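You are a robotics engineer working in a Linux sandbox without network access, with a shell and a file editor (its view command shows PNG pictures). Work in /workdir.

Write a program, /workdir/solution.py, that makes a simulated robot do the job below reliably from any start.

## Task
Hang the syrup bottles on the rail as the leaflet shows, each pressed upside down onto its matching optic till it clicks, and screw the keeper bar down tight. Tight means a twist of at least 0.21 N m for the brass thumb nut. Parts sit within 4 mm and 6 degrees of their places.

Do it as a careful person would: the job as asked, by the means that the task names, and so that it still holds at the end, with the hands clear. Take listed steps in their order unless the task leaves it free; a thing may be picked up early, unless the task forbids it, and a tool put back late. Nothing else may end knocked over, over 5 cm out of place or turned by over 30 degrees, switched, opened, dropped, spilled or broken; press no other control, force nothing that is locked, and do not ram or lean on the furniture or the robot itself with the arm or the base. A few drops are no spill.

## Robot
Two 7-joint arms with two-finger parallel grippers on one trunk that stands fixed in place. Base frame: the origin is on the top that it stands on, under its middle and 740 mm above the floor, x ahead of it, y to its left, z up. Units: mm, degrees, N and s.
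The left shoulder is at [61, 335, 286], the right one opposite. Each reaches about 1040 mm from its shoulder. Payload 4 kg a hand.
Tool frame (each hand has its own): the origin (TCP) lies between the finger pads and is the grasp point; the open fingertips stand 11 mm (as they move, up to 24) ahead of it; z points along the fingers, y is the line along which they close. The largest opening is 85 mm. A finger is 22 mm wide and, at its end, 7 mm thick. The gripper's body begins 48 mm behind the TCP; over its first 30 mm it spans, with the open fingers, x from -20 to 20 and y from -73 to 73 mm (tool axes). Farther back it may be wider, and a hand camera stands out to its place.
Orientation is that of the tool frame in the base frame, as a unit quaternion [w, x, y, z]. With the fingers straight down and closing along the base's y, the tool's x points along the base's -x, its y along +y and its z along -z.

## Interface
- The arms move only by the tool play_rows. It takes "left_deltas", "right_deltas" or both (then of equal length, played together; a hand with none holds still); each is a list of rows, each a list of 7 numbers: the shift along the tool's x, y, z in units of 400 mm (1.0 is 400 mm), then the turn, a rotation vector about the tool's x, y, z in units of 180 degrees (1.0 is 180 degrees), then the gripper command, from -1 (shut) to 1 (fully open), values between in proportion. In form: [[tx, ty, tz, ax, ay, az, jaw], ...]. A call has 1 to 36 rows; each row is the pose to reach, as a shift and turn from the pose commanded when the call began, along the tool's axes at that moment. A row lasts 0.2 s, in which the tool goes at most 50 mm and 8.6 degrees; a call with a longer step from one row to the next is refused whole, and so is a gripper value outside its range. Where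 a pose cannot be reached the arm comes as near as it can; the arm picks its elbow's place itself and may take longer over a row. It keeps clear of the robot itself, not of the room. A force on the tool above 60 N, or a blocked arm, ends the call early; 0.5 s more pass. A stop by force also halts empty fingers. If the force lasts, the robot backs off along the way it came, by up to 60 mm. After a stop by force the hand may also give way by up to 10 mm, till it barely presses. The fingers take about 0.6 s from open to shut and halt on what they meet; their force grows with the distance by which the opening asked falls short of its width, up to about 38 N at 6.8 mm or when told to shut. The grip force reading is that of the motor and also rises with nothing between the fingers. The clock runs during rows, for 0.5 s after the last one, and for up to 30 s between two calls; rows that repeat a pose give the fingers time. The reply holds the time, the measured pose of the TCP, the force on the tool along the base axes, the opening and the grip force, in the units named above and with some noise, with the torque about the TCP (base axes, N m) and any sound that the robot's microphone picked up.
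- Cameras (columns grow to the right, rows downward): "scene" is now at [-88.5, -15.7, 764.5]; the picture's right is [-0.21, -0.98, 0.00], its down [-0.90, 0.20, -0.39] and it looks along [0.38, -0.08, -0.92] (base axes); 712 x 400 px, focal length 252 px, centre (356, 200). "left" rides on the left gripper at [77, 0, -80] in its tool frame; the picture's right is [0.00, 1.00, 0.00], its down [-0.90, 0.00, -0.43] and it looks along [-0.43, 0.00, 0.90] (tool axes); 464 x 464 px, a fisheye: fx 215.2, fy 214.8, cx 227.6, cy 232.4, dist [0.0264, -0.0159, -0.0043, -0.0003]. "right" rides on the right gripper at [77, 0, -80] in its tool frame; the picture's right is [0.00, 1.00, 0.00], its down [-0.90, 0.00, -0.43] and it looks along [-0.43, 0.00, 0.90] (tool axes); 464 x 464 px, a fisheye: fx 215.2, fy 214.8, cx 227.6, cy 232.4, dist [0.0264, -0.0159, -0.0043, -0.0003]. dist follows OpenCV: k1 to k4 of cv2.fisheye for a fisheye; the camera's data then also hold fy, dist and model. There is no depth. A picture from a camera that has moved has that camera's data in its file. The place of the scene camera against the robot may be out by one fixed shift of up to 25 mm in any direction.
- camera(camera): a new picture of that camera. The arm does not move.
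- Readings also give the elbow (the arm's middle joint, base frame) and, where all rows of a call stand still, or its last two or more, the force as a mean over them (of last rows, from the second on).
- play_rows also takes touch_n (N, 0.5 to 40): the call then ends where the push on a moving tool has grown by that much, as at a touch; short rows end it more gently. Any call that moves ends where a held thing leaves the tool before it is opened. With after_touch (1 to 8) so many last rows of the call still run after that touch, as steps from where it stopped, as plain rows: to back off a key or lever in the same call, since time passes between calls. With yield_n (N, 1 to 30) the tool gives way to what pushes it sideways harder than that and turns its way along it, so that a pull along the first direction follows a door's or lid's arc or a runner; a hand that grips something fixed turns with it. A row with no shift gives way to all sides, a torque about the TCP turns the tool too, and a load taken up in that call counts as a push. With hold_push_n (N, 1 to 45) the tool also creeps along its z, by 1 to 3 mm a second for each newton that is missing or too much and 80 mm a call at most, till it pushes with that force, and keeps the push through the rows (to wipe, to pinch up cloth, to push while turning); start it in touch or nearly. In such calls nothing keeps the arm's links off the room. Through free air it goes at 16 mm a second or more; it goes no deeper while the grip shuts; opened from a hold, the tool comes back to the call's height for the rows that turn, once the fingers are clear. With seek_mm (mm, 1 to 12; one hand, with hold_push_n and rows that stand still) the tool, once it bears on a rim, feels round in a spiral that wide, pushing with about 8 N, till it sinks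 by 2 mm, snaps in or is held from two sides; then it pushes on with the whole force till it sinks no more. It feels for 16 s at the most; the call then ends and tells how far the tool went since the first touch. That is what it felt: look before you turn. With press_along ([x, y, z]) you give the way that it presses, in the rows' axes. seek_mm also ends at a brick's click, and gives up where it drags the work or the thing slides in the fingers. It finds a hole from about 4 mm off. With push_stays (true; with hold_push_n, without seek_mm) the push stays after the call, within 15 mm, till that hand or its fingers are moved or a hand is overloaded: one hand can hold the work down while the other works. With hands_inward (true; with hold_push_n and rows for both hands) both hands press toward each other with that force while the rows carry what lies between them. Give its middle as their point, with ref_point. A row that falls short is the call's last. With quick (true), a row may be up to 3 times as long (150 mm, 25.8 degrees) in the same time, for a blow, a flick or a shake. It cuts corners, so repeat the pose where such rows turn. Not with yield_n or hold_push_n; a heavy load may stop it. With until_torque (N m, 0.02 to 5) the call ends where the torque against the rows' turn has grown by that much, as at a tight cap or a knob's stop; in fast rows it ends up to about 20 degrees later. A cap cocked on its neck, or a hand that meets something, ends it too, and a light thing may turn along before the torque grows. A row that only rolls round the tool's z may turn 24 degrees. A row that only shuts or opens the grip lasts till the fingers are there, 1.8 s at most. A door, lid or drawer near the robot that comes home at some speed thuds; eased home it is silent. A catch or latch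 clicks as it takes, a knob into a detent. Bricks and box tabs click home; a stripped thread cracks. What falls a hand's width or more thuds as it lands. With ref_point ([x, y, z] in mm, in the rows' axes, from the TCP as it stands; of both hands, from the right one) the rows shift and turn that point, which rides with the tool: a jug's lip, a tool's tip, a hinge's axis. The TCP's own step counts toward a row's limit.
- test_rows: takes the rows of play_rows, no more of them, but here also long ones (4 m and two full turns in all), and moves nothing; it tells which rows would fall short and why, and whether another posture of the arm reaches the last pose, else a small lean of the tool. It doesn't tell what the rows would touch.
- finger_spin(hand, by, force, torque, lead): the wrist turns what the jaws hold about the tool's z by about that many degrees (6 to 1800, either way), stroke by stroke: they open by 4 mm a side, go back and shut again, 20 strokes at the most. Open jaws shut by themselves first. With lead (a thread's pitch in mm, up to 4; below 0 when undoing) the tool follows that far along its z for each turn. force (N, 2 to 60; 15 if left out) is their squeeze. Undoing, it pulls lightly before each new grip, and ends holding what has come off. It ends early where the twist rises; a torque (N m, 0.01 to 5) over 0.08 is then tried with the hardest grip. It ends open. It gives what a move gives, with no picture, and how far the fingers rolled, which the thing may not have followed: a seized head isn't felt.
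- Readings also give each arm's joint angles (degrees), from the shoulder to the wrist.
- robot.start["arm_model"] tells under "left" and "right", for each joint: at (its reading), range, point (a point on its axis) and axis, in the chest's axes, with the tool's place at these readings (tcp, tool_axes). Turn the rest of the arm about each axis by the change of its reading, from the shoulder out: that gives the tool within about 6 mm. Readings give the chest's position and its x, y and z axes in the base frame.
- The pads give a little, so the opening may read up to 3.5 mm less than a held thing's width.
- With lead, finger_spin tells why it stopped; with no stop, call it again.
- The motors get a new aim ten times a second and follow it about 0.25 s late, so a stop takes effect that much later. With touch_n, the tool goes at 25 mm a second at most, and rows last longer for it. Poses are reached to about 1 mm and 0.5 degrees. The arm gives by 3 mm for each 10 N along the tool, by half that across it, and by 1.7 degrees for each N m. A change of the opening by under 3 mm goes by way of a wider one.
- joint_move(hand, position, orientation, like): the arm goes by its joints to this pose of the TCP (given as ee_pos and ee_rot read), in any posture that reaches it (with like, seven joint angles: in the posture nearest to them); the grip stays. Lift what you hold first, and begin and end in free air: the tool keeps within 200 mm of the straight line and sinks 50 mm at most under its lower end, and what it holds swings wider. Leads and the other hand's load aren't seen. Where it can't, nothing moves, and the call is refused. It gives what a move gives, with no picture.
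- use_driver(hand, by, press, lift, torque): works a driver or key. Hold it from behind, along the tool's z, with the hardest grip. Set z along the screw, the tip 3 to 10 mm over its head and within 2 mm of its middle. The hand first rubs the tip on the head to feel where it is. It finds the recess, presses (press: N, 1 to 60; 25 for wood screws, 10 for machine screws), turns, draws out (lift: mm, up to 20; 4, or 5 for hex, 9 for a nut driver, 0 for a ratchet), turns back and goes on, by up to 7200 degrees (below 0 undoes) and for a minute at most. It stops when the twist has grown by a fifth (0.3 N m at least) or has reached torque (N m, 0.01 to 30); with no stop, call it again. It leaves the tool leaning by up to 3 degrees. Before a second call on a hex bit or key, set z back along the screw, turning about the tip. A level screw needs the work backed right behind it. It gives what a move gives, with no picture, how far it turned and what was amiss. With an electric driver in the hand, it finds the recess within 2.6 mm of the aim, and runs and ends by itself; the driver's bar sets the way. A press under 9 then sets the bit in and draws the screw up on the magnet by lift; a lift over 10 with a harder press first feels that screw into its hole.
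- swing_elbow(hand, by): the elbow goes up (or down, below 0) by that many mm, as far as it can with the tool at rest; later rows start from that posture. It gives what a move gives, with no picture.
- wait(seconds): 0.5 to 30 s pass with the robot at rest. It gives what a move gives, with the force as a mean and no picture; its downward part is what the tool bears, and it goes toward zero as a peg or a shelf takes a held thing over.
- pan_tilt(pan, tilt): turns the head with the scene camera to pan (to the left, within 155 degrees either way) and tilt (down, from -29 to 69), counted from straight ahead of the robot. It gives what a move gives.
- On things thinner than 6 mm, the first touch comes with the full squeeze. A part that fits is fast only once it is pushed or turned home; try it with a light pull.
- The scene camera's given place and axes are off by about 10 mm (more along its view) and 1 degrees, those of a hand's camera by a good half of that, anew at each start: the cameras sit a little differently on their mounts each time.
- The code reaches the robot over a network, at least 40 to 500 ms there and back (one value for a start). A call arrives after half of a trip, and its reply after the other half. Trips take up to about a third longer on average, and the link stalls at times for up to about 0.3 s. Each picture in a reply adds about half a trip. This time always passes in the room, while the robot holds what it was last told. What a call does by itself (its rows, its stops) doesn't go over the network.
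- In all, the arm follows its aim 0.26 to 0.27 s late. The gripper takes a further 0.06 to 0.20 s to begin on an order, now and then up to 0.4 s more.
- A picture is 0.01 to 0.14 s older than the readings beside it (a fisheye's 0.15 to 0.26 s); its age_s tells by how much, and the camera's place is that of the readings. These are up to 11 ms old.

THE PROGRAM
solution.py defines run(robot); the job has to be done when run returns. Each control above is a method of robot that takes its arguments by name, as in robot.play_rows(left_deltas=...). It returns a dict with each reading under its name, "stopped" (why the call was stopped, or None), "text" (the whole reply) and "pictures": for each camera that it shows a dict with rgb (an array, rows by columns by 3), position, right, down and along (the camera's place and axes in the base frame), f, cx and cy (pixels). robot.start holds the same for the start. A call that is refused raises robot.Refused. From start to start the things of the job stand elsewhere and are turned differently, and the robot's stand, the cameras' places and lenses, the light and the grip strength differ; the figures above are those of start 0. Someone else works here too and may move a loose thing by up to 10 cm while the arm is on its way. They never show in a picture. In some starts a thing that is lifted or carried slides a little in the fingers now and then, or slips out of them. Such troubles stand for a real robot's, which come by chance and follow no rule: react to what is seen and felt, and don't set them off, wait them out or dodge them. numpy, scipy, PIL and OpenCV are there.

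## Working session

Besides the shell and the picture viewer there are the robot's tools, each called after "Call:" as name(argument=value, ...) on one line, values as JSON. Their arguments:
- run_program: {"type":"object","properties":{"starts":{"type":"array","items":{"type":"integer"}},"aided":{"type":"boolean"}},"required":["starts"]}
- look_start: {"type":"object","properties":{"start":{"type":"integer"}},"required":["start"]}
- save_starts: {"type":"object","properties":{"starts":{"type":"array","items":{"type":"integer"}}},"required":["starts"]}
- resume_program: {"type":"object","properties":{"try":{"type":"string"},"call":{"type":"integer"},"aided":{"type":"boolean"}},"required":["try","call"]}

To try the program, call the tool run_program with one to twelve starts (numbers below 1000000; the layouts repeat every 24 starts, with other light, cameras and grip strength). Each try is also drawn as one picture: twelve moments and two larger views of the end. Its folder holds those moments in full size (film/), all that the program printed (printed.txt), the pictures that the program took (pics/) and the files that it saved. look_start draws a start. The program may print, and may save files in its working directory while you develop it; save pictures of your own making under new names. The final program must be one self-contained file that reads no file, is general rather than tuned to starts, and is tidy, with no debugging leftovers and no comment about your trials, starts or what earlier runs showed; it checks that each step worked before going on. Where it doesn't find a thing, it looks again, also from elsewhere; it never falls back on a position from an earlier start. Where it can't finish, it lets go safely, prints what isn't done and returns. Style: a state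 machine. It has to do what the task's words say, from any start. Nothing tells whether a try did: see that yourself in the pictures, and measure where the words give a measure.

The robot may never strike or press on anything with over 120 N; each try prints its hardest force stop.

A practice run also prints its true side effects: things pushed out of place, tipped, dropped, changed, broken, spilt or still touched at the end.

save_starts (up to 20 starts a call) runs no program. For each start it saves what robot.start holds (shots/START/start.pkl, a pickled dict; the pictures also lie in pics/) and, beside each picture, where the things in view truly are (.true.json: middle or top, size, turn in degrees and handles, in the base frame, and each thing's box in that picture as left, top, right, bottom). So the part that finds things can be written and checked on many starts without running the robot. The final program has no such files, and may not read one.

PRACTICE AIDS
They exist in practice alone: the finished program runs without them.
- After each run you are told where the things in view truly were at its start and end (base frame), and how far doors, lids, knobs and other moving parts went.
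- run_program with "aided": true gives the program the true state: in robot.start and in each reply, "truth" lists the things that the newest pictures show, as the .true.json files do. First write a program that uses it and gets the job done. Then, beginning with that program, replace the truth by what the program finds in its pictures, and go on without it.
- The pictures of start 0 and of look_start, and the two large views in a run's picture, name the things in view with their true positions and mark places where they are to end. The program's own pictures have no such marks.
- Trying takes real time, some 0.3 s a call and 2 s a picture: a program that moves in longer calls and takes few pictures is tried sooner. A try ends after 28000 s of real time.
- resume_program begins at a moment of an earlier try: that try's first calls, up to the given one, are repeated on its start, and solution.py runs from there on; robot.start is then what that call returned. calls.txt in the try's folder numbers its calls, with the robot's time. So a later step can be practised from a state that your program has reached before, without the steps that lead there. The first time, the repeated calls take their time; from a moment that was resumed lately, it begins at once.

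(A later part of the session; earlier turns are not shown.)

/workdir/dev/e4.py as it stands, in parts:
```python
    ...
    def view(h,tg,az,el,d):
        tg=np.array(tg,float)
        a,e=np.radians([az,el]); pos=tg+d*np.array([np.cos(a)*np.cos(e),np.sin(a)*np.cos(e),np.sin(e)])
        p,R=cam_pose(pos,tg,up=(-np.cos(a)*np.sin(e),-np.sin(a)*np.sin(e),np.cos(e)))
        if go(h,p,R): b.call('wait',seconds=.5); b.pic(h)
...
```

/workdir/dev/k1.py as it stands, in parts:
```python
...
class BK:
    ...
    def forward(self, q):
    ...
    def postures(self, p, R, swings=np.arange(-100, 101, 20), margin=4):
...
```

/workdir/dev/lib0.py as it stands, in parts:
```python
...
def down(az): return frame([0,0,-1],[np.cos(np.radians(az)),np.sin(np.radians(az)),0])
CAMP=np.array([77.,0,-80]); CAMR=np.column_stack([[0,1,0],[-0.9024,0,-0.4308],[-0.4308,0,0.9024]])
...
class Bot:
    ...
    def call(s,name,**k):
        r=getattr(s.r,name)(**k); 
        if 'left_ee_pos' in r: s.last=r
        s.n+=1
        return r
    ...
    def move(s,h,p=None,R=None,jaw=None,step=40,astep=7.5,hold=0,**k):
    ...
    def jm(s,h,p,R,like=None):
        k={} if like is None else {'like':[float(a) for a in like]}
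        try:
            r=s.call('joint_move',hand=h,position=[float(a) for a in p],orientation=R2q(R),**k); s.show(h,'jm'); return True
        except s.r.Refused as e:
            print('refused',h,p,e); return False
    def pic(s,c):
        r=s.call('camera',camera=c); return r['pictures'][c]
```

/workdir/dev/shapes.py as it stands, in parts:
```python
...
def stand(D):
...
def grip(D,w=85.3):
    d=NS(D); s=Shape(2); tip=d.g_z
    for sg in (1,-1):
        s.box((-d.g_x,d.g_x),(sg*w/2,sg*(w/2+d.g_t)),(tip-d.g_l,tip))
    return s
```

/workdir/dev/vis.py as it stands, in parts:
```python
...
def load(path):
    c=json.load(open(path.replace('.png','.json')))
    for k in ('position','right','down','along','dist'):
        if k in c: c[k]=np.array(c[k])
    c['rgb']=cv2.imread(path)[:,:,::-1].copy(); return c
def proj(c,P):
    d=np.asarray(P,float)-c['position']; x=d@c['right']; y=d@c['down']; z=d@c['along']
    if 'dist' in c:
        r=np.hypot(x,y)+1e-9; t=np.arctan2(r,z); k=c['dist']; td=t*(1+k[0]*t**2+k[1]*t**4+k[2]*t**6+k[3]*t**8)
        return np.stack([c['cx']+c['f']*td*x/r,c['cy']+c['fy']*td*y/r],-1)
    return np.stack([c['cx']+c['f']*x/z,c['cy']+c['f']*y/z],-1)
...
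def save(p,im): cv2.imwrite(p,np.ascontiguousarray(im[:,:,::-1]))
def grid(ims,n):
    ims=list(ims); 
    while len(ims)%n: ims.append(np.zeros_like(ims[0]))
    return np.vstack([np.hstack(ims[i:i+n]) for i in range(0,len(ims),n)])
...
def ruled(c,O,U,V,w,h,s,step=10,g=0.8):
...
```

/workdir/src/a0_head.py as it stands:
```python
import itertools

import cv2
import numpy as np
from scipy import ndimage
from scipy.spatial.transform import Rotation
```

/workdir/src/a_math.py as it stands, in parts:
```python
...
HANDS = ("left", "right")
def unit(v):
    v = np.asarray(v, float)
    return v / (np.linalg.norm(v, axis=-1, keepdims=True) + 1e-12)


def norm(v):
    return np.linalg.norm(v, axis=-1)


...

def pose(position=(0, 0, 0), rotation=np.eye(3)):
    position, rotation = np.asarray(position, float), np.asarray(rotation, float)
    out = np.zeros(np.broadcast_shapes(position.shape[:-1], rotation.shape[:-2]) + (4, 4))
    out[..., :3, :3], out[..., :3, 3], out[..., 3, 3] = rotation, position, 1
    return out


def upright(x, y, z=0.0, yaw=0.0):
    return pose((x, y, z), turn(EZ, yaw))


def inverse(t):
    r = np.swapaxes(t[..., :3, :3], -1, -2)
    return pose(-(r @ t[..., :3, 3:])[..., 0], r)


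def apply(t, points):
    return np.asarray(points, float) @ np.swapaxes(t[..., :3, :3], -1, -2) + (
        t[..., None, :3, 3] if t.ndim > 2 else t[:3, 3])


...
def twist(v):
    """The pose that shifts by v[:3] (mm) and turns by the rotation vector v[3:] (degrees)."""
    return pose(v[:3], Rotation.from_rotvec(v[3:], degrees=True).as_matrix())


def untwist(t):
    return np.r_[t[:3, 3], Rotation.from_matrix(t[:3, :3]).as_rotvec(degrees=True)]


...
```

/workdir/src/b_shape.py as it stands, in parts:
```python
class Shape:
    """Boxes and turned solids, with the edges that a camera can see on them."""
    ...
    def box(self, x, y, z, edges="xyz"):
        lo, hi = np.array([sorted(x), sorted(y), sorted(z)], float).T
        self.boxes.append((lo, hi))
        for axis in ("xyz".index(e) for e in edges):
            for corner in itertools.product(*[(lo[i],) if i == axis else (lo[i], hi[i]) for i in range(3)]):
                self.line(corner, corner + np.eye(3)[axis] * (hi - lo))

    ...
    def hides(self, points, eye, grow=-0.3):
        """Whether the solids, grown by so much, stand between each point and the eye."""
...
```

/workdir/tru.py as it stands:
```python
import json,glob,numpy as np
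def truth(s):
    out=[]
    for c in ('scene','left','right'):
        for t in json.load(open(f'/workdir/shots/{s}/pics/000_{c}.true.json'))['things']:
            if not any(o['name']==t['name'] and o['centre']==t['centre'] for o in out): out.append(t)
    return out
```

```bash
cd /workdir; cat > src/c_view.py <<'E'
MOUNT = pose((77.0, 0.0, -80.0), np.array([[0, -0.9024, -0.4308], [1, 0, 0], [0, -0.4308, 0.9024]]))


class Thing:
    """A shape at a pose: in the base frame, or in the tool frame while a hand holds it."""

    def __init__(self, kind, shape, at, colour=None):
        self.kind, self.shape, self.at, self.colour = kind, shape, at, colour
        self.hand = None


class View:
    """One picture of a hand's camera. mounts holds, by hand, how that camera sits off its given place."""

    def __init__(self, picture, hand, mounts):
        self.hand, self.mounts = hand, mounts
        axes = np.column_stack([picture[k] for k in ("right", "down", "along")])
        self.given = pose(picture["position"], Rotation.from_matrix(axes).as_matrix())
        self.tool = self.given @ inverse(MOUNT)
        self.focal = np.array([picture["f"], picture["fy"]], float)
        self.centre = np.array([picture["cx"], picture["cy"]], float)
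        self.dist = np.array(picture["dist"], float)
        self.rgb = np.asarray(picture["rgb"], np.float32)
        self.screens = []
        self._slopes = {}

    @property
    def camera(self):
        return self.given @ self.mounts[self.hand]

    def lens(self, p):
        r = np.hypot(p[..., 0], p[..., 1]) + 1e-9
        t = np.minimum(np.arctan2(r, p[..., 2]), 1.4)
        bent = t * np.polyval([*self.dist[::-1], 1.0], t * t)
        return self.centre + self.focal * p[..., :2] * (bent / r)[..., None]

    def project(self, points):
        return self.lens(apply(inverse(self.camera), points))

    def inside(self, pixels, border=8):
        size = np.array(self.rgb.shape[1::-1])
        return (norm(pixels - self.centre) < 240 - border) & ((pixels > border) & (pixels < size - border)).all(-1)

    def place_of(self, thing):
        return self.tool @ thing.at if thing.hand == self.hand else thing.at

    def hidden(self, points, things, own=None):
        eye, out = self.camera[:3, 3], np.zeros(len(points), bool)
        for thing in [*things, *self.screens]:
            if thing.hand in (None, self.hand):
                back = inverse(self.place_of(thing))
                out |= thing.shape.hides(apply(back, points), apply(back, eye), -0.3 if thing is own else 0.8)
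        return out

    def edges(self, thing, others):
        """The thing's edge points in sight (own frame), their pixels and the edges' normals there."""
        at = self.place_of(thing)
        points, tangents, counts = thing.shape.edges(apply(inverse(at), self.camera[:3, 3]))
        pixels = self.project(apply(at, points))
        step = self.project(apply(at, points + 0.2 * tangents)) - pixels
        scale = self.focal[0] / norm(apply(at, points) - self.camera[:3, 3])
        seen = counts & self.inside(pixels) & (norm(step) > 0.05 * scale)
        seen[seen] = ~self.hidden(apply(at, points[seen]), [thing] + [t for t in others if t is not thing], thing)
        return np.flatnonzero(seen), points[seen], pixels[seen], unit(step[seen][:, ::-1] * [1, -1])

    def contrast(self, pixels, normals, blur=0.7):
        """How fast the colour changes across an edge with these normals at these pixels."""
        if blur not in self._slopes:
            soft = cv2.GaussianBlur(np.sqrt(self.rgb + 8) * 16, (0, 0), blur)
            self._slopes[blur] = [cv2.Scharr(soft, -1, *d) / 32 for d in ((1, 0), (0, 1))]
        gx, gy = (sample(g, pixels, cv2.INTER_CUBIC) for g in self._slopes[blur])
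        return norm(gx * normals[..., :1] + gy * normals[..., 1:])

    def match(self, pixels, normals, reach):
        """For each edge point, the distance along its normal to the picture's edge, and a weight."""
        steps = np.arange(-reach - 1, reach + 1.01, 0.5)
        at = pixels[:, None] + steps[:, None] * normals[:, None]
        along = normals[:, None, ::-1] * [1, -1]
        c = sum(self.contrast(at + s * along, normals[:, None]) for s in (-0.8, 0.8)) / 2
        mid = c[:, 1:-1]
        peak = (mid >= c[:, :-2]) & (mid > c[:, 2:])
        merit = peak * mid / (mid + 8) * np.exp(-0.5 * (steps[1:-1] / (0.7 * reach)) ** 2)
        i, k = np.arange(len(c)), merit.argmax(1) + 1
        low, top, high = c[i, k - 1], c[i, k], c[i, k + 1]
        offset = steps[k] + 0.25 * (low - high) / np.minimum(low - 2 * top + high, -1e-6)
        weight = (merit.max(1) > 0) * np.clip((top - 1.5) / 6, 0, 1)
        return np.where(weight > 0, offset, 0), weight


def sample(image, pixels, how=cv2.INTER_LINEAR):
    flat = np.asarray(pixels, np.float32).reshape(-1, 2)
    rows = np.resize(flat, ((len(flat) + 1023) // 1024 + 1, 1024, 2))
    out = cv2.remap(image, rows, None, how)
    return out.reshape(-1, *image.shape[2:])[:len(flat)].reshape(*pixels.shape[:-1], *image.shape[2:])


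def edge_terms(view, thing, others, reach):
    """Edge misses in pixels, their weights, and how a twist of the thing or the camera changes them."""
    index, points, pixels, normals = view.edges(thing, others)
    if len(points) < 3:
        return None
    miss, weight = view.match(pixels, normals, reach)
    to_camera = inverse(view.camera) @ view.place_of(thing)
    p = apply(to_camera, points)
    slope = np.column_stack([np.sum((view.lens(p + 0.01 * e) - pixels) * normals, 1) / 0.01 for e in np.eye(3)])
    own = slope @ to_camera[:3, :3]
    return (index, miss, weight, np.hstack([own, np.radians(np.cross(points, own))]),
            -np.hstack([slope, np.radians(np.cross(p, slope))]))
E
cat src/a0_head.py src/a_math.py src/b_shape.py src/c_view.py > core.py
cat > dev/bundle.py <<'E'
import sys; sys.path.insert(0,'/workdir')
from core import *
import dev.shapes as S, dev.vis as V, glob, copy
np.set_printoptions(suppress=True,precision=2,linewidth=160)
import core
def fixcount(fn,D,Dn):
    # build with D but sample counts of Dn
    rec=[]; orig=Shape._count
    Shape._count=lambda s,l:(rec.append(orig(s,l)) or rec[-1]); fn(Dn)
    it=iter(rec); Shape._count=lambda s,l:next(it); out=fn(D); Shape._count=orig
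    return out
def palm(w=85.3):
    s=Shape(); tip=11
    for sg in (1,-1):
        s.box((-10,10),(sg*(w/2+6),sg*(w/2+16)),(-40,2),'')
        s.box((-19,19),(sg*(w/2-6),sg*(w/2+30)),(-70,-28),'')
        s.box((-20,20),(sg*8,sg*(w/2+30)),(-90,-48),'')
    s.box((-38,38),(-45,45),(-160,-68),'')
    return s
def bundle(views,things,D,free,mounts,reaches=(6,5,4,3,3,2,2,1.5,1.5),mount_sig=(8,8,8,1.5,1.5,1.5)):
    # things: Thing with .fn, .sig, .prior, .views(optional)
    keys=list(free); nk=len(keys); D00=dict(D)
    for reach in reaches:
        n=nk+12+6*len(things); H=np.zeros((n,n)); g=np.zeros(n); tot=0; cnt=0
        alt={}
        for t in things:
            t.shape=t.fn(D)
        for ti,t in enumerate(things):
            if t.fn not in alt:
                alt[t.fn]=[]
                for k,key in enumerate(keys):
                    D2=dict(D); D2[key]+=.1; s2=fixcount(t.fn,D2,D)
                    if np.abs(s2.points-t.shape.points).max()>1e-6 or s2.outlines!=t.shape.outlines: alt[t.fn].append((k,s2))
            for v in views:
                if t not in v.things: continue
                r=edge_terms(v,t,v.things,reach)
                if r is None: continue
                idx,miss,w,Jt,Jm=r; J=np.zeros((len(idx),n)); eye=apply(inverse(v.place_of(t)),v.camera[:3,3])
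                P=t.shape.edges(eye)[0][idx]
                for k,s2 in alt[t.fn]: J[:,k]=np.sum((s2.edges(eye)[0][idx]-P)/.1*Jt[:,:3],1)
                m=nk+6*HANDS.index(v.hand); J[:,m:m+6]=Jm; m=nk+12+6*ti; J[:,m:m+6]=Jt
                w=w/(1+(miss/(0.25*reach))**2)
                H+=J.T@(J*w[:,None]); g+=J.T@(w*miss); tot+=(w*miss**2).sum(); cnt+=w.sum()
        d=np.r_[[D00[k]-D[k] for k in keys],*[-untwist(mounts[h]) for h in HANDS],*[untwist(inverse(t.at)@t.prior) for t in things]]
        sig=np.r_[[3.]*nk,mount_sig,mount_sig,*[t.sig for t in things]]
        H+=np.diag(1/sig**2); g+=d/sig**2
        x=np.linalg.solve(H,g)
        for k,key in enumerate(keys): D[key]+=x[k]
        for i,h in enumerate(HANDS): mounts[h]=mounts[h]@twist(x[nk+6*i:nk+6*i+6])
        for i,t in enumerate(things): t.at=t.at@twist(x[nk+12+6*i:nk+18+6*i])
    print('rms',np.sqrt(tot/cnt),cnt)
    for t in things: t.shape=t.fn(D)
    return dict(zip(keys,np.sqrt(np.diag(np.linalg.inv(H)))))
def draw(v,things,s=2,crop=None,gam=.8):
    im=(255*(v.rgb/255)**gam).astype(np.uint8); x0,y0,x1,y1=crop or (0,0,464,464)
    im=np.ascontiguousarray(V.up(im[y0:y1,x0:x1],s))
    for t in things:
        if t.hand not in (None,v.hand): continue
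        _,_,px,_=v.edges(t,things)
        for p in (px-[x0,y0]+.5)*s-.5:
            cv2.circle(im,(int(round(p[0]*16)),int(round(p[1]*16))),12,(0,255,255) if t.kind!='grip' else (255,0,255),-1,cv2.LINE_AA,4)
    return im
def mk(kind,fn,at,sig,hand=None):
    t=Thing(kind,fn(S.D0),at); t.fn=fn; t.sig=np.array(sig,float); t.prior=at.copy(); t.hand=hand; return t
def lv(run,f,mounts):
    p=glob.glob(f'/workdir/runs/{run}_*/pics/{f}_*.png')[0]
    return View(V.load(p),'left' if 'left' in p else 'right',mounts)
E
cat > dev/b1.py <<'E'
from dev.bundle import *
import pickle
D=dict(S.D0); D.update(post_z=201,stud_z=274)
mounts={h:np.eye(4) for h in HANDS}
flat=[5,5,.001,.001,.001,5]; tr=[.4,.4,.001,.001,.001,.4]
def opt(x,y,yaw):
    a=np.radians(yaw-90); return upright(x+9*np.cos(a),y+9*np.sin(a),0,yaw-90)
T=[mk('stand',S.stand,upright(173,-44),flat)]
T+=[mk('bracket',S.bracket,upright(x,y,0,a-90),tr) for x,y,a in ((376,-438,-56),(140,-395,42),(316,72,171))]
T+=[mk('optic',S.optic,opt(*a),[2,2,.001,.001,.001,.4]) for a in ((267,-434,164),(340,-332,-67),(290,-229,-103))]
T+=[mk('bottle',S.bottle,upright(x,y,0,a+90),tr) for x,y,a in ((379,348,-57),(335,246,-74),(147,221,-99))]
T+=[mk('sleeve',S.sleeve,upright(x,y),tr) for x,y in ((187,322),(409,206))]
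T+=[mk('nut',S.nut,upright(x,y),tr) for x,y in ((290,131),(57,208))]
G={h:mk('grip',S.grip,np.eye(4),[.001]*6,h) for h in HANDS}
views=[lv('005',f,mounts) for f in '006 012 019 026 032 039 046 052 059'.split()]+[lv('006',f,mounts) for f in '005 008 047 050'.split()]
v2=[lv('007',f,mounts) for f in '040 044 047 051 055 058 062 065 069'.split()]
for v in views+v2:
    p=Thing('palm',palm(),np.eye(4)); p.hand=v.hand; v.screens=[p]
    v.things=[t for t in T if not (v in v2 and t is T[3])]+[G[v.hand]]
views+=v2
T+=list(G.values())
if __name__=='__main__':
    bundle(views,T[:-2],D,[],mounts,(10,8,8,6,6,5,4))
    for h in HANDS: print(h,untwist(mounts[h]))
    sd=bundle(views,T[:-2],D,[k for k in D if k[:2] not in ('g_','k_') and k not in ('b_z','s_z','n_z','t_z','o_cz')],mounts,(5,4,4,3,3,2,2,2))
    for h in HANDS: print(h,untwist(mounts[h]))
    print({k:round(float(v),1) for k,v in D.items()})
    for t in T: print(t.kind,untwist(t.at)[[0,1,5]],untwist(inverse(t.prior)@t.at)[[0,1,5]])
    V.save('v/a.png',V.grid([draw(views[i],views[i].things,1.6,(0,0,464,380)) for i in (0,2,3,5,15,18)],3))
    pickle.dump((D,mounts,[t.at for t in T]),open('dev/b1.pkl','wb'))
E
time python3 -m dev.b1
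```

```text
rms 0.7583836491190846 16100.762780231822
left [ 4.77 -2.17  1.47 -0.21 -0.18  0.57]
right [ 4.54  1.32  1.61 -0.48  0.22  0.04]
rms 0.3959513318811875 15193.824830534475
left [ 4.89 -2.46  0.65 -0.33 -0.23  0.59]
right [ 5.45  1.46  1.9  -0.5   0.09  0.02]
{'pl_x': 58.2, 'pl_y': 184.8, 'pl_z': 8.2, 'post_x': 20.8, 'post_y': 155.0, 'post_r': 9.9, 'post_z': 203.3, 'stud_r': 3.9, 'stud_z': 275.0, 'lab_x0': 39.1, 'lab_x1': 55.0, 'lab_w': 30.3, 'pitch': 87.8, 'rail_x0': -33.5, 'rail_x1': -24.6, 'rail_y': 140.2, 'rail_z0': 40.7, 'rail_z1': 80.3, 'pat_w': 16.7, 'pat_z0': 45.6, 'pat_z1': 74.7, 'peg_y': 20.7, 'peg_r': 3.9, 'peg_z': 89.1, 'b_x0': -18.5, 'b_x1': 17.6, 'b_y': 16.7, 'b_z': 42.0, 'b_s0': -12.7, 'b_s1': -2.0, 'b_sz': 34.3, 'b_p0': 4.1, 'b_p1': 12.6, 'b_py': 10.3, 'o_r': 20.7, 'o_z1': 80.3, 'o_z0': 66.2, 'o_z2': 46.7, 'o_z3': 33.9, 'o_z4': 22.9, 'o_r4': 9.1, 'o_cr': 8.5, 'o_cz': 103.0, 'o_hx': -38.3, 'o_hx1': -30.5, 'o_hy': 10.0, 'o_hz1': 76.4, 'o_hz0': 67.9, 'o_tz': 43.6, 't_r': 24.0, 't_z1': 97.2, 't_r2': 20.8, 't_z2': 107.5, 't_r3': 12.3, 't_z3': 122.5, 't_nr': 12.9, 't_ni': 9.8, 't_z': 150.0, 't_l0': 21.0, 't_l1': 80.5, 't_la': 55.0, 's_r': 10.7, 's_i': 4.5, 's_z': 45.0, 'n_r': 14.9, 'n_i': 3.9, 'n_z': 18.0, 'k_y': 172.0, 'k_x': 15.0, 'k_z': 8.0, 'k_hy': 158.0, 'k_hr': 5.0, 'g_x': 11.0, 'g_t': 7.0, 'g_l': 38.0, 'g_z': 11.0}
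stand [179.67 -39.95  -0.05] [ 6.67  4.05 -0.05]
bracket [ 376.14 -437.93 -145.62] [-0.15  0.02  0.38]
bracket [ 140.37 -394.93  -48.16] [ 0.2   0.33 -0.16]
bracket [316.68  71.79  80.87] [-0.1  -0.7  -0.13]
optic [ 269.36 -424.96   74.09] [0.34 0.22 0.09]
optic [ 332.23 -334.26 -157.26] [-0.96 -0.96 -0.26]
optic [ 281.82 -226.65  166.59] [-0.5  -0.45 -0.41]
bottle [379.18 347.63  33.07] [-0.05 -0.41  0.07]
bottle [335.12 246.4   15.98] [ 0.22  0.35 -0.02]
bottle [147.31 221.07  -8.95] [0.3  0.12 0.05]
sleeve [187.2  322.24   0.  ] [0.2  0.24 0.  ]
sleeve [408.91 205.39  -0.  ] [-0.09 -0.61 -0.  ]
nut [289.95 130.95  -0.  ] [-0.05 -0.05 -0.  ]
nut [ 56.56 208.24   0.  ] [-0.44  0.24  0.  ]
grip [0. 0. 0.] [0. 0. 0.]
grip [0. 0. 0.] [0. 0. 0.]
real	0m34.182s
user	0m55.257s
sys	0m5.811s
```

View /workdir/v/a.png

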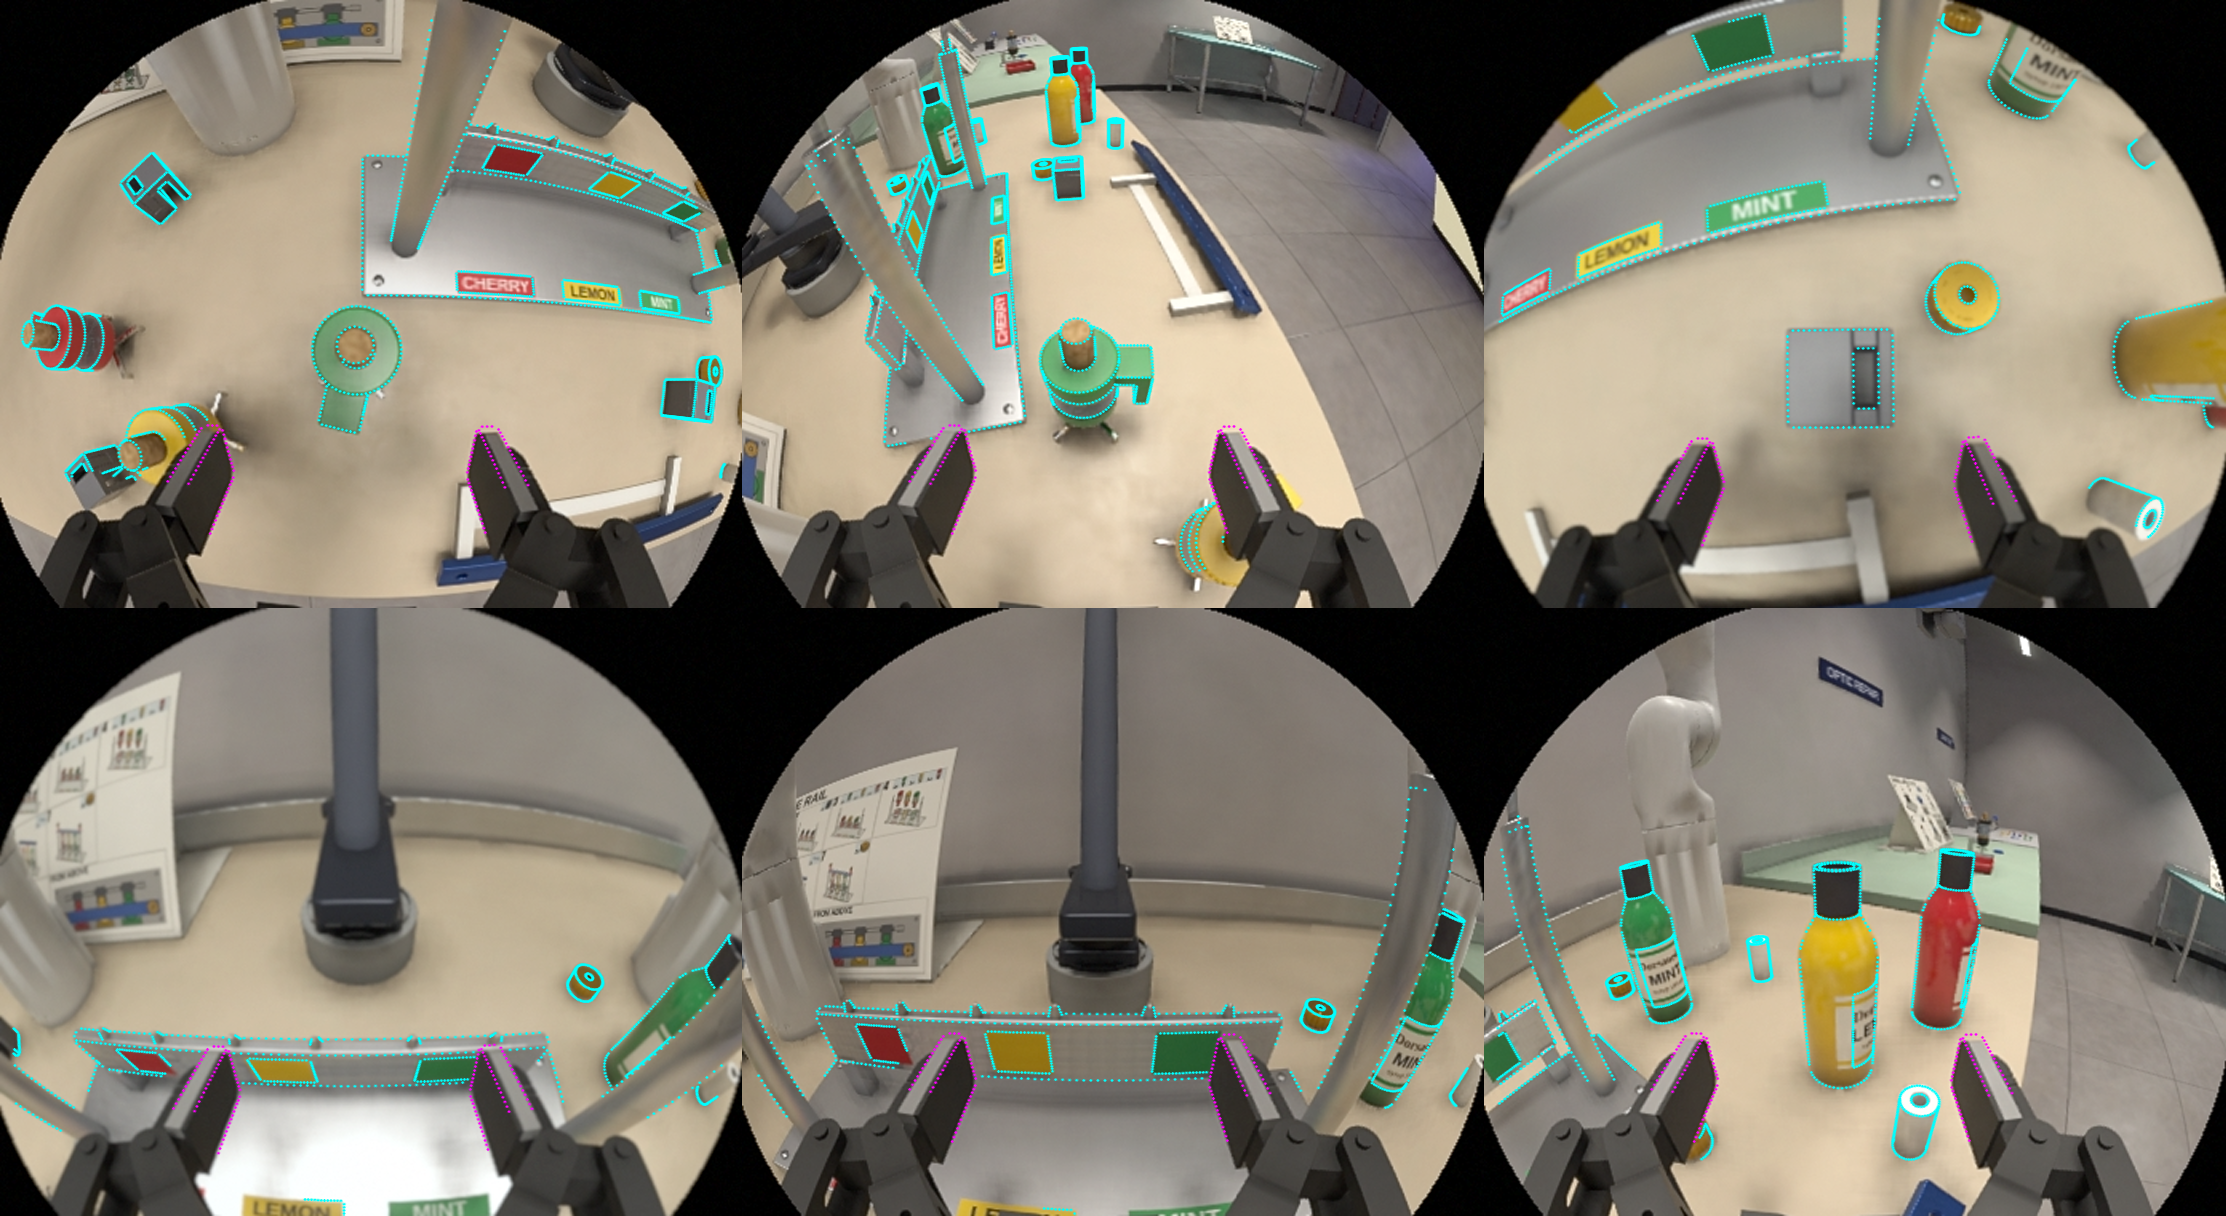

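```bash
cd /workdir; export OMP_NUM_THREADS=1 OPENBLAS_NUM_THREADS=1; cat > dev/b2.py <<'E'
from dev.b1 import *
import sys
pw=float(sys.argv[1])
def contrast(self, pixels, normals, blur=0.7):
    if blur not in self._slopes:
        soft = cv2.GaussianBlur((self.rgb/128)**pw*128/pw, (0, 0), blur)
        lum=cv2.GaussianBlur(self.rgb.mean(2),(0,0),6)
        gain=(((lum+10)/128)**(0.5-pw))[...,None]
        self._slopes[blur] = [cv2.Scharr(soft, -1, *d) / 32*gain for d in ((1, 0), (0, 1))]
    gx, gy = (sample(g, pixels, cv2.INTER_CUBIC) for g in self._slopes[blur])
    return norm(gx * normals[..., :1] + gy * normals[..., 1:])
View.contrast=contrast
D,m,ats=pickle.load(open('dev/b1.pkl','rb')); mounts.update(m)
for t,a in zip(T,ats): t.at=a
T[0].prior=T[0].at
D.update(t_la=48,t_r3=14)
sd=bundle(views,T,D,[k for k in D if k[:2] not in ('k_',) and k not in ('b_z','s_z','n_z','t_z','o_cz')],mounts,(3,3,2,2,2,1.5,1.5))
for h in HANDS: print(h,untwist(mounts[h]))
print(pw,{k:round(float(v),1) for k,v in D.items()}, untwist(T[0].at))
pickle.dump((D,mounts,[t.at for t in T]),open(f'dev/b2_{pw}.pkl','wb'))
E
python3 -m dev.b2 1 & python3 -m dev.b2 2; wait
```

```text
rms 0.34200439347995726 14730.12833690026
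left [ 4.83 -1.71  0.99 -0.15 -0.24  0.6 ]
right [ 5.62  1.52  1.94 -0.49  0.07  0.02]
1.0 {'pl_x': 58.3, 'pl_y': 184.5, 'pl_z': 8.3, 'post_x': 20.8, 'post_y': 154.8, 'post_r': 9.9, 'post_z': 205.0, 'stud_r': 4.0, 'stud_z': 274.9, 'lab_x0': 39.0, 'lab_x1': 55.2, 'lab_w': 30.5, 'pitch': 87.7, 'rail_x0': -33.3, 'rail_x1': -24.5, 'rail_y': 140.1, 'rail_z0': 40.7, 'rail_z1': 80.4, 'pat_w': 16.8, 'pat_z0': 45.4, 'pat_z1': 75.0, 'peg_y': 20.7, 'peg_r': 4.1, 'peg_z': 88.6, 'b_x0': -18.7, 'b_x1': 17.5, 'b_y': 16.7, 'b_z': 42.0, 'b_s0': -12.7, 'b_s1': -2.0, 'b_sz': 34.4, 'b_p0': 3.8, 'b_p1': 12.6, 'b_py': 10.4, 'o_r': 20.7, 'o_z1': 80.4, 'o_z0': 66.2, 'o_z2': 46.9, 'o_z3': 33.6, 'o_z4': 23.0, 'o_r4': 9.0, 'o_cr': 8.5, 'o_cz': 103.0, 'o_hx': -38.3, 'o_hx1': -30.5, 'o_hy': 9.9, 'o_hz1': 76.6, 'o_hz0': 67.7, 'o_tz': 43.8, 't_r': 24.2, 't_z1': 97.9, 't_r2': 21.1, 't_z2': 107.1, 't_r3': 12.6, 't_z3': 122.3, 't_nr': 13.0, 't_ni': 9.9, 't_z': 150.0, 't_l0': 21.1, 't_l1': 80.4, 't_la': 42.9, 's_r': 10.7, 's_i': 4.6, 's_z': 45.0, 'n_r': 15.0, 'n_i': 3.9, 'n_z': 18.0, 'k_y': 172.0, 'k_x': 15.0, 'k_z': 8.0, 'k_hy': 158.0, 'k_hr': 5.0, 'g_x': 11.0, 'g_t': 6.5, 'g_l': 37.9, 'g_z': 10.5} [179.74 -39.73  -0.    -0.    -0.    -0.04]
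rms 0.33750853741799003 14821.064403959934
left [ 4.85 -1.73  0.91 -0.15 -0.25  0.6 ]
right [ 5.61  1.56  1.97 -0.48  0.07  0.02]
2.0 {'pl_x': 58.2, 'pl_y': 184.5, 'pl_z': 8.5, 'post_x': 20.7, 'post_y': 154.8, 'post_r': 9.9, 'post_z': 205.1, 'stud_r': 4.0, 'stud_z': 274.8, 'lab_x0': 39.0, 'lab_x1': 55.2, 'lab_w': 30.7, 'pitch': 87.7, 'rail_x0': -33.4, 'rail_x1': -24.6, 'rail_y': 140.1, 'rail_z0': 40.7, 'rail_z1': 80.4, 'pat_w': 17.1, 'pat_z0': 45.2, 'pat_z1': 75.3, 'peg_y': 20.7, 'peg_r': 4.2, 'peg_z': 88.4, 'b_x0': -18.8, 'b_x1': 17.6, 'b_y': 16.8, 'b_z': 42.0, 'b_s0': -12.8, 'b_s1': -1.9, 'b_sz': 34.3, 'b_p0': 3.6, 'b_p1': 12.8, 'b_py': 10.6, 'o_r': 20.7, 'o_z1': 80.4, 'o_z0': 66.3, 'o_z2': 47.0, 'o_z3': 33.5, 'o_z4': 22.6, 'o_r4': 9.4, 'o_cr': 8.5, 'o_cz': 103.0, 'o_hx': -38.3, 'o_hx1': -30.5, 'o_hy': 9.9, 'o_hz1': 76.7, 'o_hz0': 67.6, 'o_tz': 43.8, 't_r': 24.4, 't_z1': 98.1, 't_r2': 21.3, 't_z2': 107.4, 't_r3': 12.9, 't_z3': 122.1, 't_nr': 13.1, 't_ni': 10.1, 't_z': 150.0, 't_l0': 21.4, 't_l1': 80.5, 't_la': 42.9, 's_r': 10.7, 's_i': 4.9, 's_z': 45.0, 'n_r': 15.2, 'n_i': 4.0, 'n_z': 18.0, 'k_y': 172.0, 'k_x': 15.0, 'k_z': 8.0, 'k_hy': 158.0, 'k_hr': 5.0, 'g_x': 11.2, 'g_t': 6.2, 'g_l': 37.9, 'g_z': 10.7} [179.82 -39.74  -0.    -0.    -0.    -0.04]
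```

```bash
cd /workdir; cat >> dev/vis.py <<'E'
def cal(c,M):
    T=np.eye(4); T[:3,:3]=np.column_stack([c['right'],c['down'],c['along']]); T[:3,3]=c['position']; T=T@M
    c=dict(c); c['right'],c['down'],c['along'],c['position']=T[:3,:4].T; return c
E
python3 -c "
from dev.vis import *
import pickle
D,m,_=pickle.load(open('dev/b2_2.0.pkl','rb'))
def L(r,f):
    p=glob.glob(f'runs/{r}_*/pics/{f}_*.png')[0]; return cal(load(p),m['left' if 'left' in p else 'right'])
a=ruled(L('007','019'),[430,0,450],[1,0,0],[0,0,-1],240,240,2.6,g=.45)
b=ruled(L('007','023'),[430,0,450],[1,0,0],[0,0,-1],240,240,2.6,g=.45)
c=ruled(L('006','022'),[430,0,450],[1,0,0],[0,0,-1],240,240,2.6,g=.45)
d=ruled(L('007','044'),[-30,0,180],[1,0,0],[0,0,-1],400,400,1.56,step=20,g=.6)
e=ruled(L('007','040'),[60,-330,180],[.75,-.66,0][::1] and [-.8,.6,0],[0,0,-1],400,400,1.56,step=20,g=.8)
f=ruled(L('007','047'),[-200,0,0],[0,1,0],[1,0,0],600,600,1.04,step=20,g=.8)
save('v/a.png',grid([a,b,c,d,e,f],3))
"
```

```text
(no output)
```

View /workdir/v/a.png

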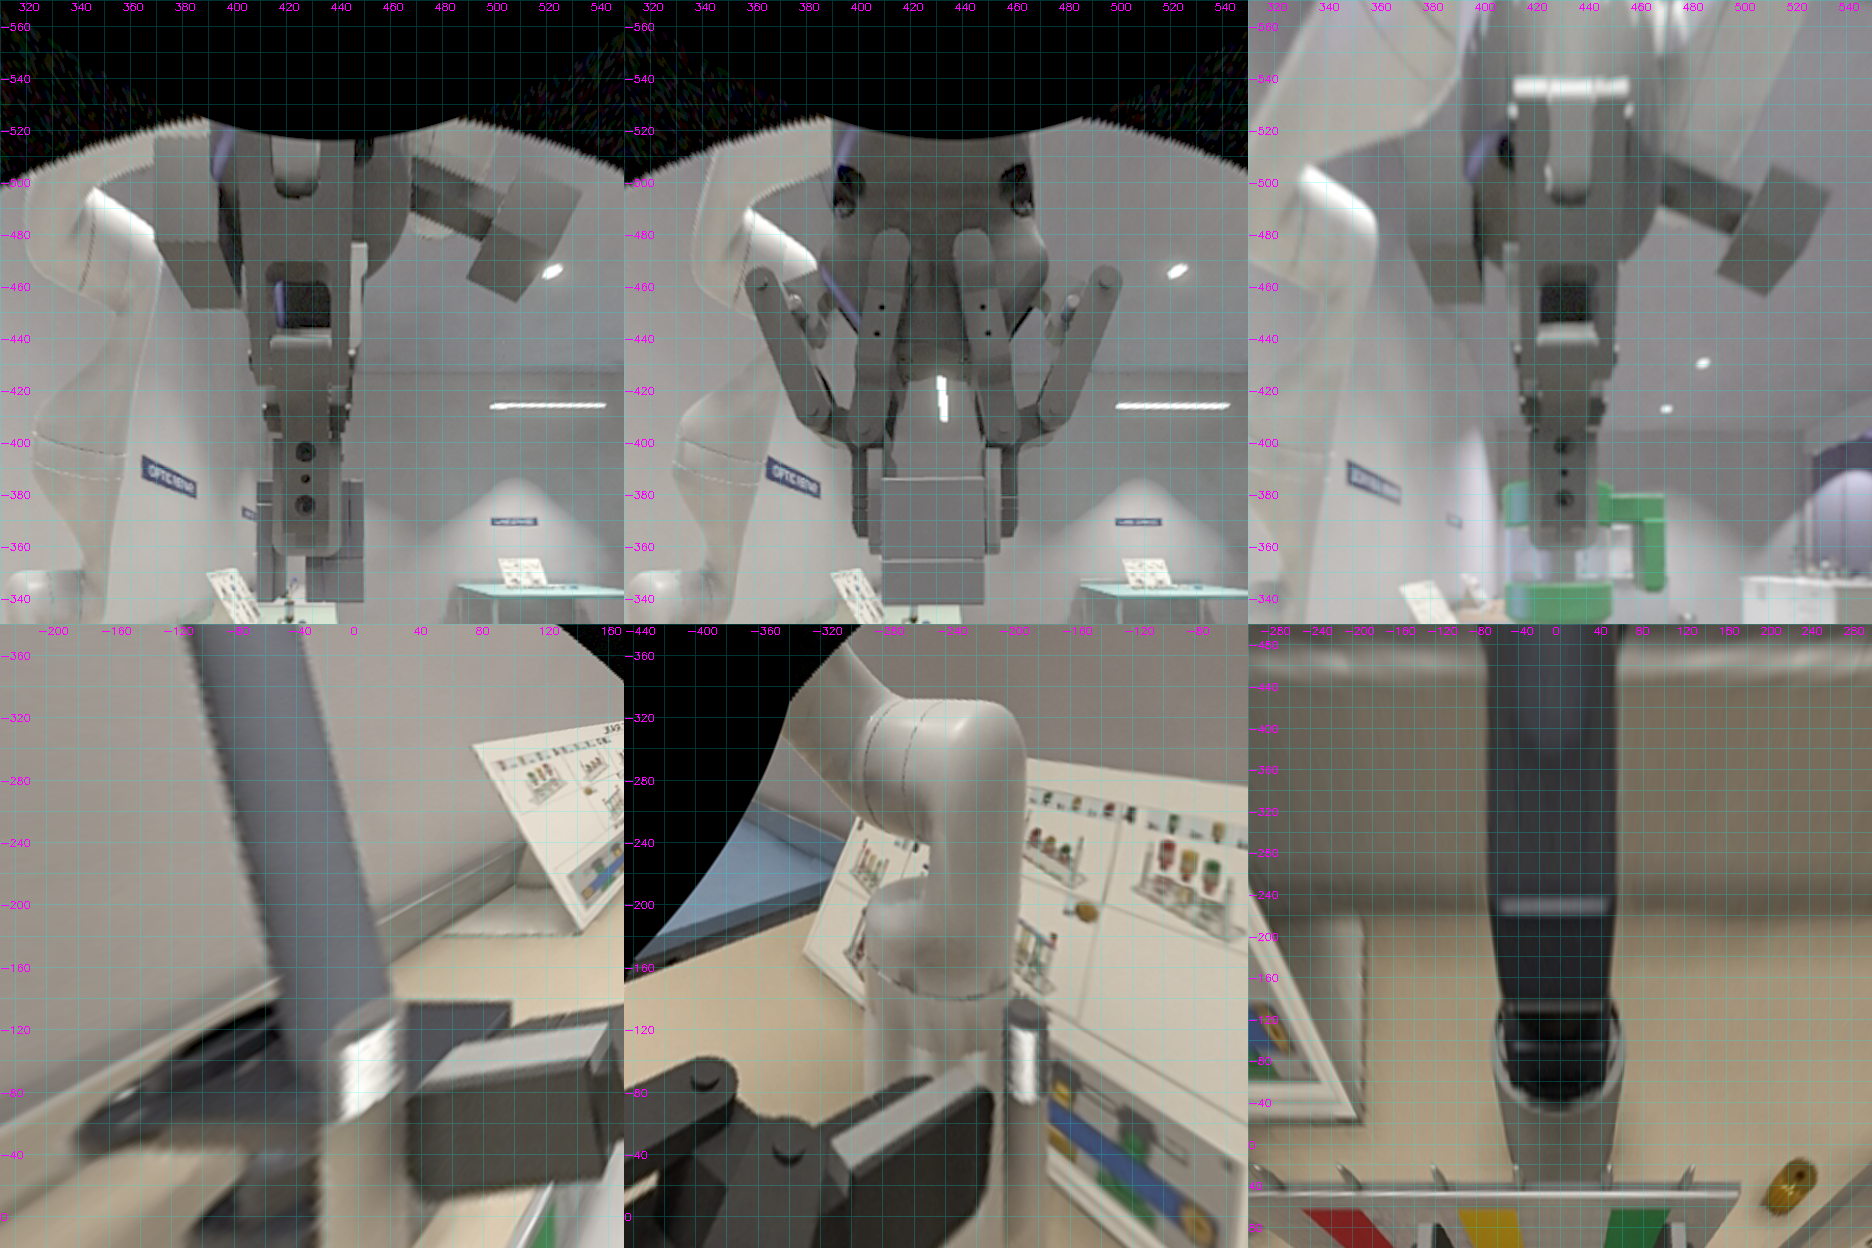

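```bash
cd /workdir; export OMP_NUM_THREADS=1 OPENBLAS_NUM_THREADS=1; cat > dev/s1.py <<'E'
from dev.bundle import *
import pickle
from tru import truth
D,_,_=pickle.load(open('dev/b2_2.0.pkl','rb'))
out={}; ims=[]
for s in range(24):
    d=pickle.load(open(f'shots/{s}/start.pkl','rb')); c=d['pictures']['scene']
    xs=np.arange(-100,500,4.); ys=np.arange(-600,400,4.)
    X,Y=np.meshgrid(xs,ys,indexing='ij'); px=V.proj(c,np.stack([X,Y,0*X+8],-1))
    im=sample(c['rgb'].astype(np.float32),px)
    L=np.log(im+6); tab=np.median(L.reshape(-1,3),0); L=L-tab
    a=L[...,0]-L[...,1]; b=L[...,2]-(L[...,0]+L[...,1])/2
    sc={'green':np.clip(-a-.25,0,.3)/.3,'yellow':np.clip(-b-.15,0,.3)/.3*(np.abs(a)<.2),'red':np.clip(a-.1,0,.3)/.3}
    tot=0
    for k,dy in (('green',88),('yellow',0),('red',-88)):
        m=cv2.blur(sc[k].astype(np.float32),(15,3))-cv2.blur(sc[k].astype(np.float32),(21,11))
        tot=tot+np.roll(m,-dy//4,1)
    i,j=np.unravel_index(tot.argmax(),tot.shape)
    st=mk('stand',lambda _:S.stand(D),upright(xs[i]-47,ys[j]),[20,20,.001,.001,.001,3])
    mounts={h:np.eye(4) for h in HANDS}; views=[]
    T=[st]
    for t in truth(s):
        k=t['name'].split()[-1]
        if k in('bracket','bottle','nut','sleeve'): T.append(mk(k,(lambda k:lambda _:getattr(S,k)(D))(k),upright(*t['centre'][:2],0,t['yaw']+(90 if k=='bottle' else -90)),[.3,.3,.001,.001,.001,.3]))
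    for h in HANDS:
        v=View(d['pictures'][h],h,mounts); p=Thing('palm',palm(),np.eye(4)); p.hand=h; v.screens=[p]
        g=mk('grip',lambda _:S.grip(D),np.eye(4),[.001]*6,h); T.append(g); views.append(v)
    for v in views: v.things=[t for t in T if t.hand in (None,v.hand)]
    bundle(views,T,dict(D),[],mounts,(10,8,8,6,4,3,2))
    print(s,xs[i]-47,ys[j],tot.max().round(2),untwist(st.at)[[0,1,5]],untwist(mounts['left']),untwist(mounts['right']))
    out[s]=untwist(st.at)[[0,1,5]]
pickle.dump(out,open('dev/stands.pkl','wb'))
E
python3 -m dev.s1 | grep -v rms
```

```text
0 109.0 -116.0 1.07 [ 115.14 -115.97    0.42] [-2.65  0.7  -5.34 -0.6   0.29  0.16] [-1.08  3.79 -8.75 -0.37  0.06 -0.08]
1 209.0 -244.0 1.19 [ 197.55 -241.55    0.36] [-3.18 -4.3   5.72  0.39 -0.15 -0.41] [-0.27 -1.73  0.2  -0.1   0.62  0.09]
2 185.0 -268.0 0.99 [ 182.53 -268.13    0.3 ] [ 3.18 -3.51  6.74 -0.54 -0.43  0.17] [-1.72 -1.01  9.81 -0.4   0.21 -0.21]
3 169.0 -236.0 1.72 [ 172.23 -241.12    0.84] [ 1.55 -1.98 -5.25  0.07  0.04 -0.32] [-0.21 -4.13  0.83 -0.06 -0.57  0.05]
4 129.0 -72.0 0.93 [129.67 -63.08  -0.39] [ 1.65 -1.22  8.96  0.13 -0.3   0.43] [ 2.74  1.01 -4.5  -0.78  0.12 -0.03]
5 189.0 -252.0 1.57 [ 186.02 -257.49   -0.04] [-0.54  1.36  0.82 -0.67 -0.15 -0.22] [-0.83 -2.88 -0.71 -0.2  -0.39  0.03]
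6 201.0 -240.0 0.79 [ 194.08 -239.57    0.38] [-1.05  3.6  -0.32 -0.17  0.07  0.09] [ 0.31 -1.56 -4.32 -0.27 -1.09 -0.23]
7 201.0 -244.0 1.39 [ 184.92 -239.96    0.71] [ 2.35 -0.32 -7.52  0.7  -0.74 -0.17] [-0.5  -2.03  1.5   0.82  0.35 -0.02]
8 185.0 -228.0 1.29 [ 180.16 -224.75    0.84] [ 0.15 -0.14 -7.37  0.88  0.47 -0.21] [ 2.28  2.36 -3.24  0.31  0.27  0.38]
9 193.0 -240.0 0.97 [ 180.56 -240.89   -0.45] [ 1.26  0.89 -5.27  0.92  0.17  0.07] [ 3.07 -0.32  3.21 -0.29 -0.17 -0.65]
10 185.0 -240.0 0.7 [ 180.65 -238.61    0.23] [ 0.38 -0.86  5.04 -0.7  -0.55  0.48] [-3.13  0.    1.32  0.59  0.01 -0.33]
11 185.0 -212.0 1.18 [ 185.82 -218.34    1.02] [ 0.88 -4.63 -1.03 -1.12  0.44 -0.13] [-2.55 -4.1   2.05 -0.21  0.22  0.49]
12 169.0 -120.0 0.4 [ 176.66 -120.75    0.26] [-0.04 -1.02  4.6   0.14 -0.3   0.3 ] [-1.75 -2.68  3.57 -0.47  0.04 -0.34]
13 177.0 -264.0 0.94 [ 178.96 -255.81   -0.52] [ 0.54 -4.44  0.73  0.34 -0.22  0.24] [ 0.69 -4.49 10.56  0.61  0.77  1.16]
14 173.0 -240.0 1.09 [ 179.58 -239.57    0.14] [-5.4   1.24  2.09 -0.06  0.48  0.09] [ 0.15  2.55 -7.67  0.24 -0.72 -0.43]
15 149.0 -248.0 1.04 [ 161.87 -246.27   -0.29] [-0.81  0.81 -0.82 -0.74 -0.06  0.36] [-0.38  0.83 -6.58  0.01  0.29 -0.49]
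16 177.0 -220.0 1.19 [ 179.53 -219.84    0.73] [ 2.94  0.8  -5.83 -0.47 -0.24  0.34] [-1.14 -1.17 -0.41  0.35  0.94  0.18]
17 185.0 -224.0 0.94 [ 180.12 -228.22    0.64] [ -0.37   0.49 -11.1    0.1   -0.13   0.2 ] [ 0.33 -0.76 -5.13 -0.01  0.25  0.1 ]
18 197.0 -220.0 1.02 [ 188.9  -222.31   -0.24] [-1.45 -4.08  0.41 -0.06 -0.1  -0.43] [-3.27 -0.34 -1.28  0.26  0.61 -0.12]
19 165.0 -208.0 1.01 [ 169.23 -197.98   -2.53] [ 4.   -1.06  2.55  0.02 -0.06  0.62] [ 3.12 -1.34  1.32  0.25  0.11  0.28]
20 185.0 -208.0 0.62 [ 180.84 -210.89    0.93] [-1.65  0.9   0.63 -0.21 -0.05  0.21] [-3.09  2.3  -2.65  0.22  1.27 -0.52]
21 193.0 -224.0 1.07 [ 183.06 -236.44   -0.76] [ 1.3   4.1  -7.76  0.27 -0.24 -0.4 ] [-0.26 -0.74 -0.53 -0.62  0.24  0.32]
22 177.0 -44.0 1.04 [179.25 -40.83   0.04] [ 4.82 -0.13  0.09 -0.01 -0.23  0.62] [ 1.16 -0.2   2.57 -0.54  0.39  0.21]
23 185.0 -260.0 1.54 [ 181.74 -264.43    0.2 ] [-1.38 -1.56 11.9   0.63 -0.01 -0.69] [ 2.38 -3.19  6.38 -0.26  0.03 -0.43]
```

```bash
cd /workdir; cat > dev/e5.py <<'E'
def run(robot):
    np.set_printoptions(suppress=True,precision=2,linewidth=160)
    b=Bot(robot); b.verbose=False
    K={h:BK(h,robot.start) for h in ('left','right')}
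    def rep(h,p,R,tag,q=None):
        pm,Rm=b.pose(h); qm=np.array(b.last[h+'_joint angles'])
        c=b.pic(h); Rc=np.column_stack([c['right'],c['down'],c['along']])@CAMR.T; pc=c['position']-Rc@CAMP
        pm2,_=b.pose(h); f=K[h].forward(qm)
        print(tag,'read-cmd',pm-p,'cam-read',pc-pm2,'tool',Rc.T@(pc-pm2),'rot cam-cmd',np.degrees(Rot.from_matrix(Rc@R.T).as_rotvec()),'fk-read',f[0][0]-pm,'q',qm.round() if q is None else (qm-q).round(1))
    b.move('right',[300,-600,400])
    h='left'
    for p,az in (([400,100,350],0),([400,100,350],90),([300,-100,350],90),([300,300,330],-90),([450,300,330],0)):
        p=np.array(p,float); R=down(az); Q,_=K[h].postures(p,R,margin=10); q0=np.array(b.last[h+'_joint angles'])
        c=np.abs(Q-q0).sum(1)-K[h].forward(Q)[2][:,3,2]; q=Q[c.argmin()]
        if b.jm(h,p,R,q):
            rep(h,p,R,'jm',q)
            b.call('wait',seconds=1); rep(h,p,R,'wait',q)
            z=[0,0,0,0,0,0,1.]
            b.call('play_rows',left_deltas=[z]*3); rep(h,p,R,'still',q)
            b.call('play_rows',left_deltas=[[0,0,.05,0,0,0,1]]); p=p+R[:,2]*20; rep(h,p,R,'down20',q)
            b.call('play_rows',left_deltas=[[0.001,0,0,0,0,0,1]]); p=p+R[:,0]*.4; rep(h,p,R,'x.4',q)
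    print(b.last['text'])
    r=robot.test_rows(left_deltas=[[-1,0,0,0,0,0,1]]); print(r)
    r=robot.test_rows(left_deltas=[[-.1,0,0,0,0,0,1]]); print(r)
    r=robot.test_rows(left_deltas=[[0,2,0,0,0,0,1]]); print(r)
    for w in (60,45,30,10,0):
        b.call('play_rows',left_deltas=[[0,0,0,0,0,0,w/42.5-1]]); print(w,b.last['time'],b.last['left_gripper_width'],b.last['left_finger_force']); b.pic('left')
E
cat dev/lib0.py dev/k1.py dev/e5.py > solution.py
```

```text
(no output)
```

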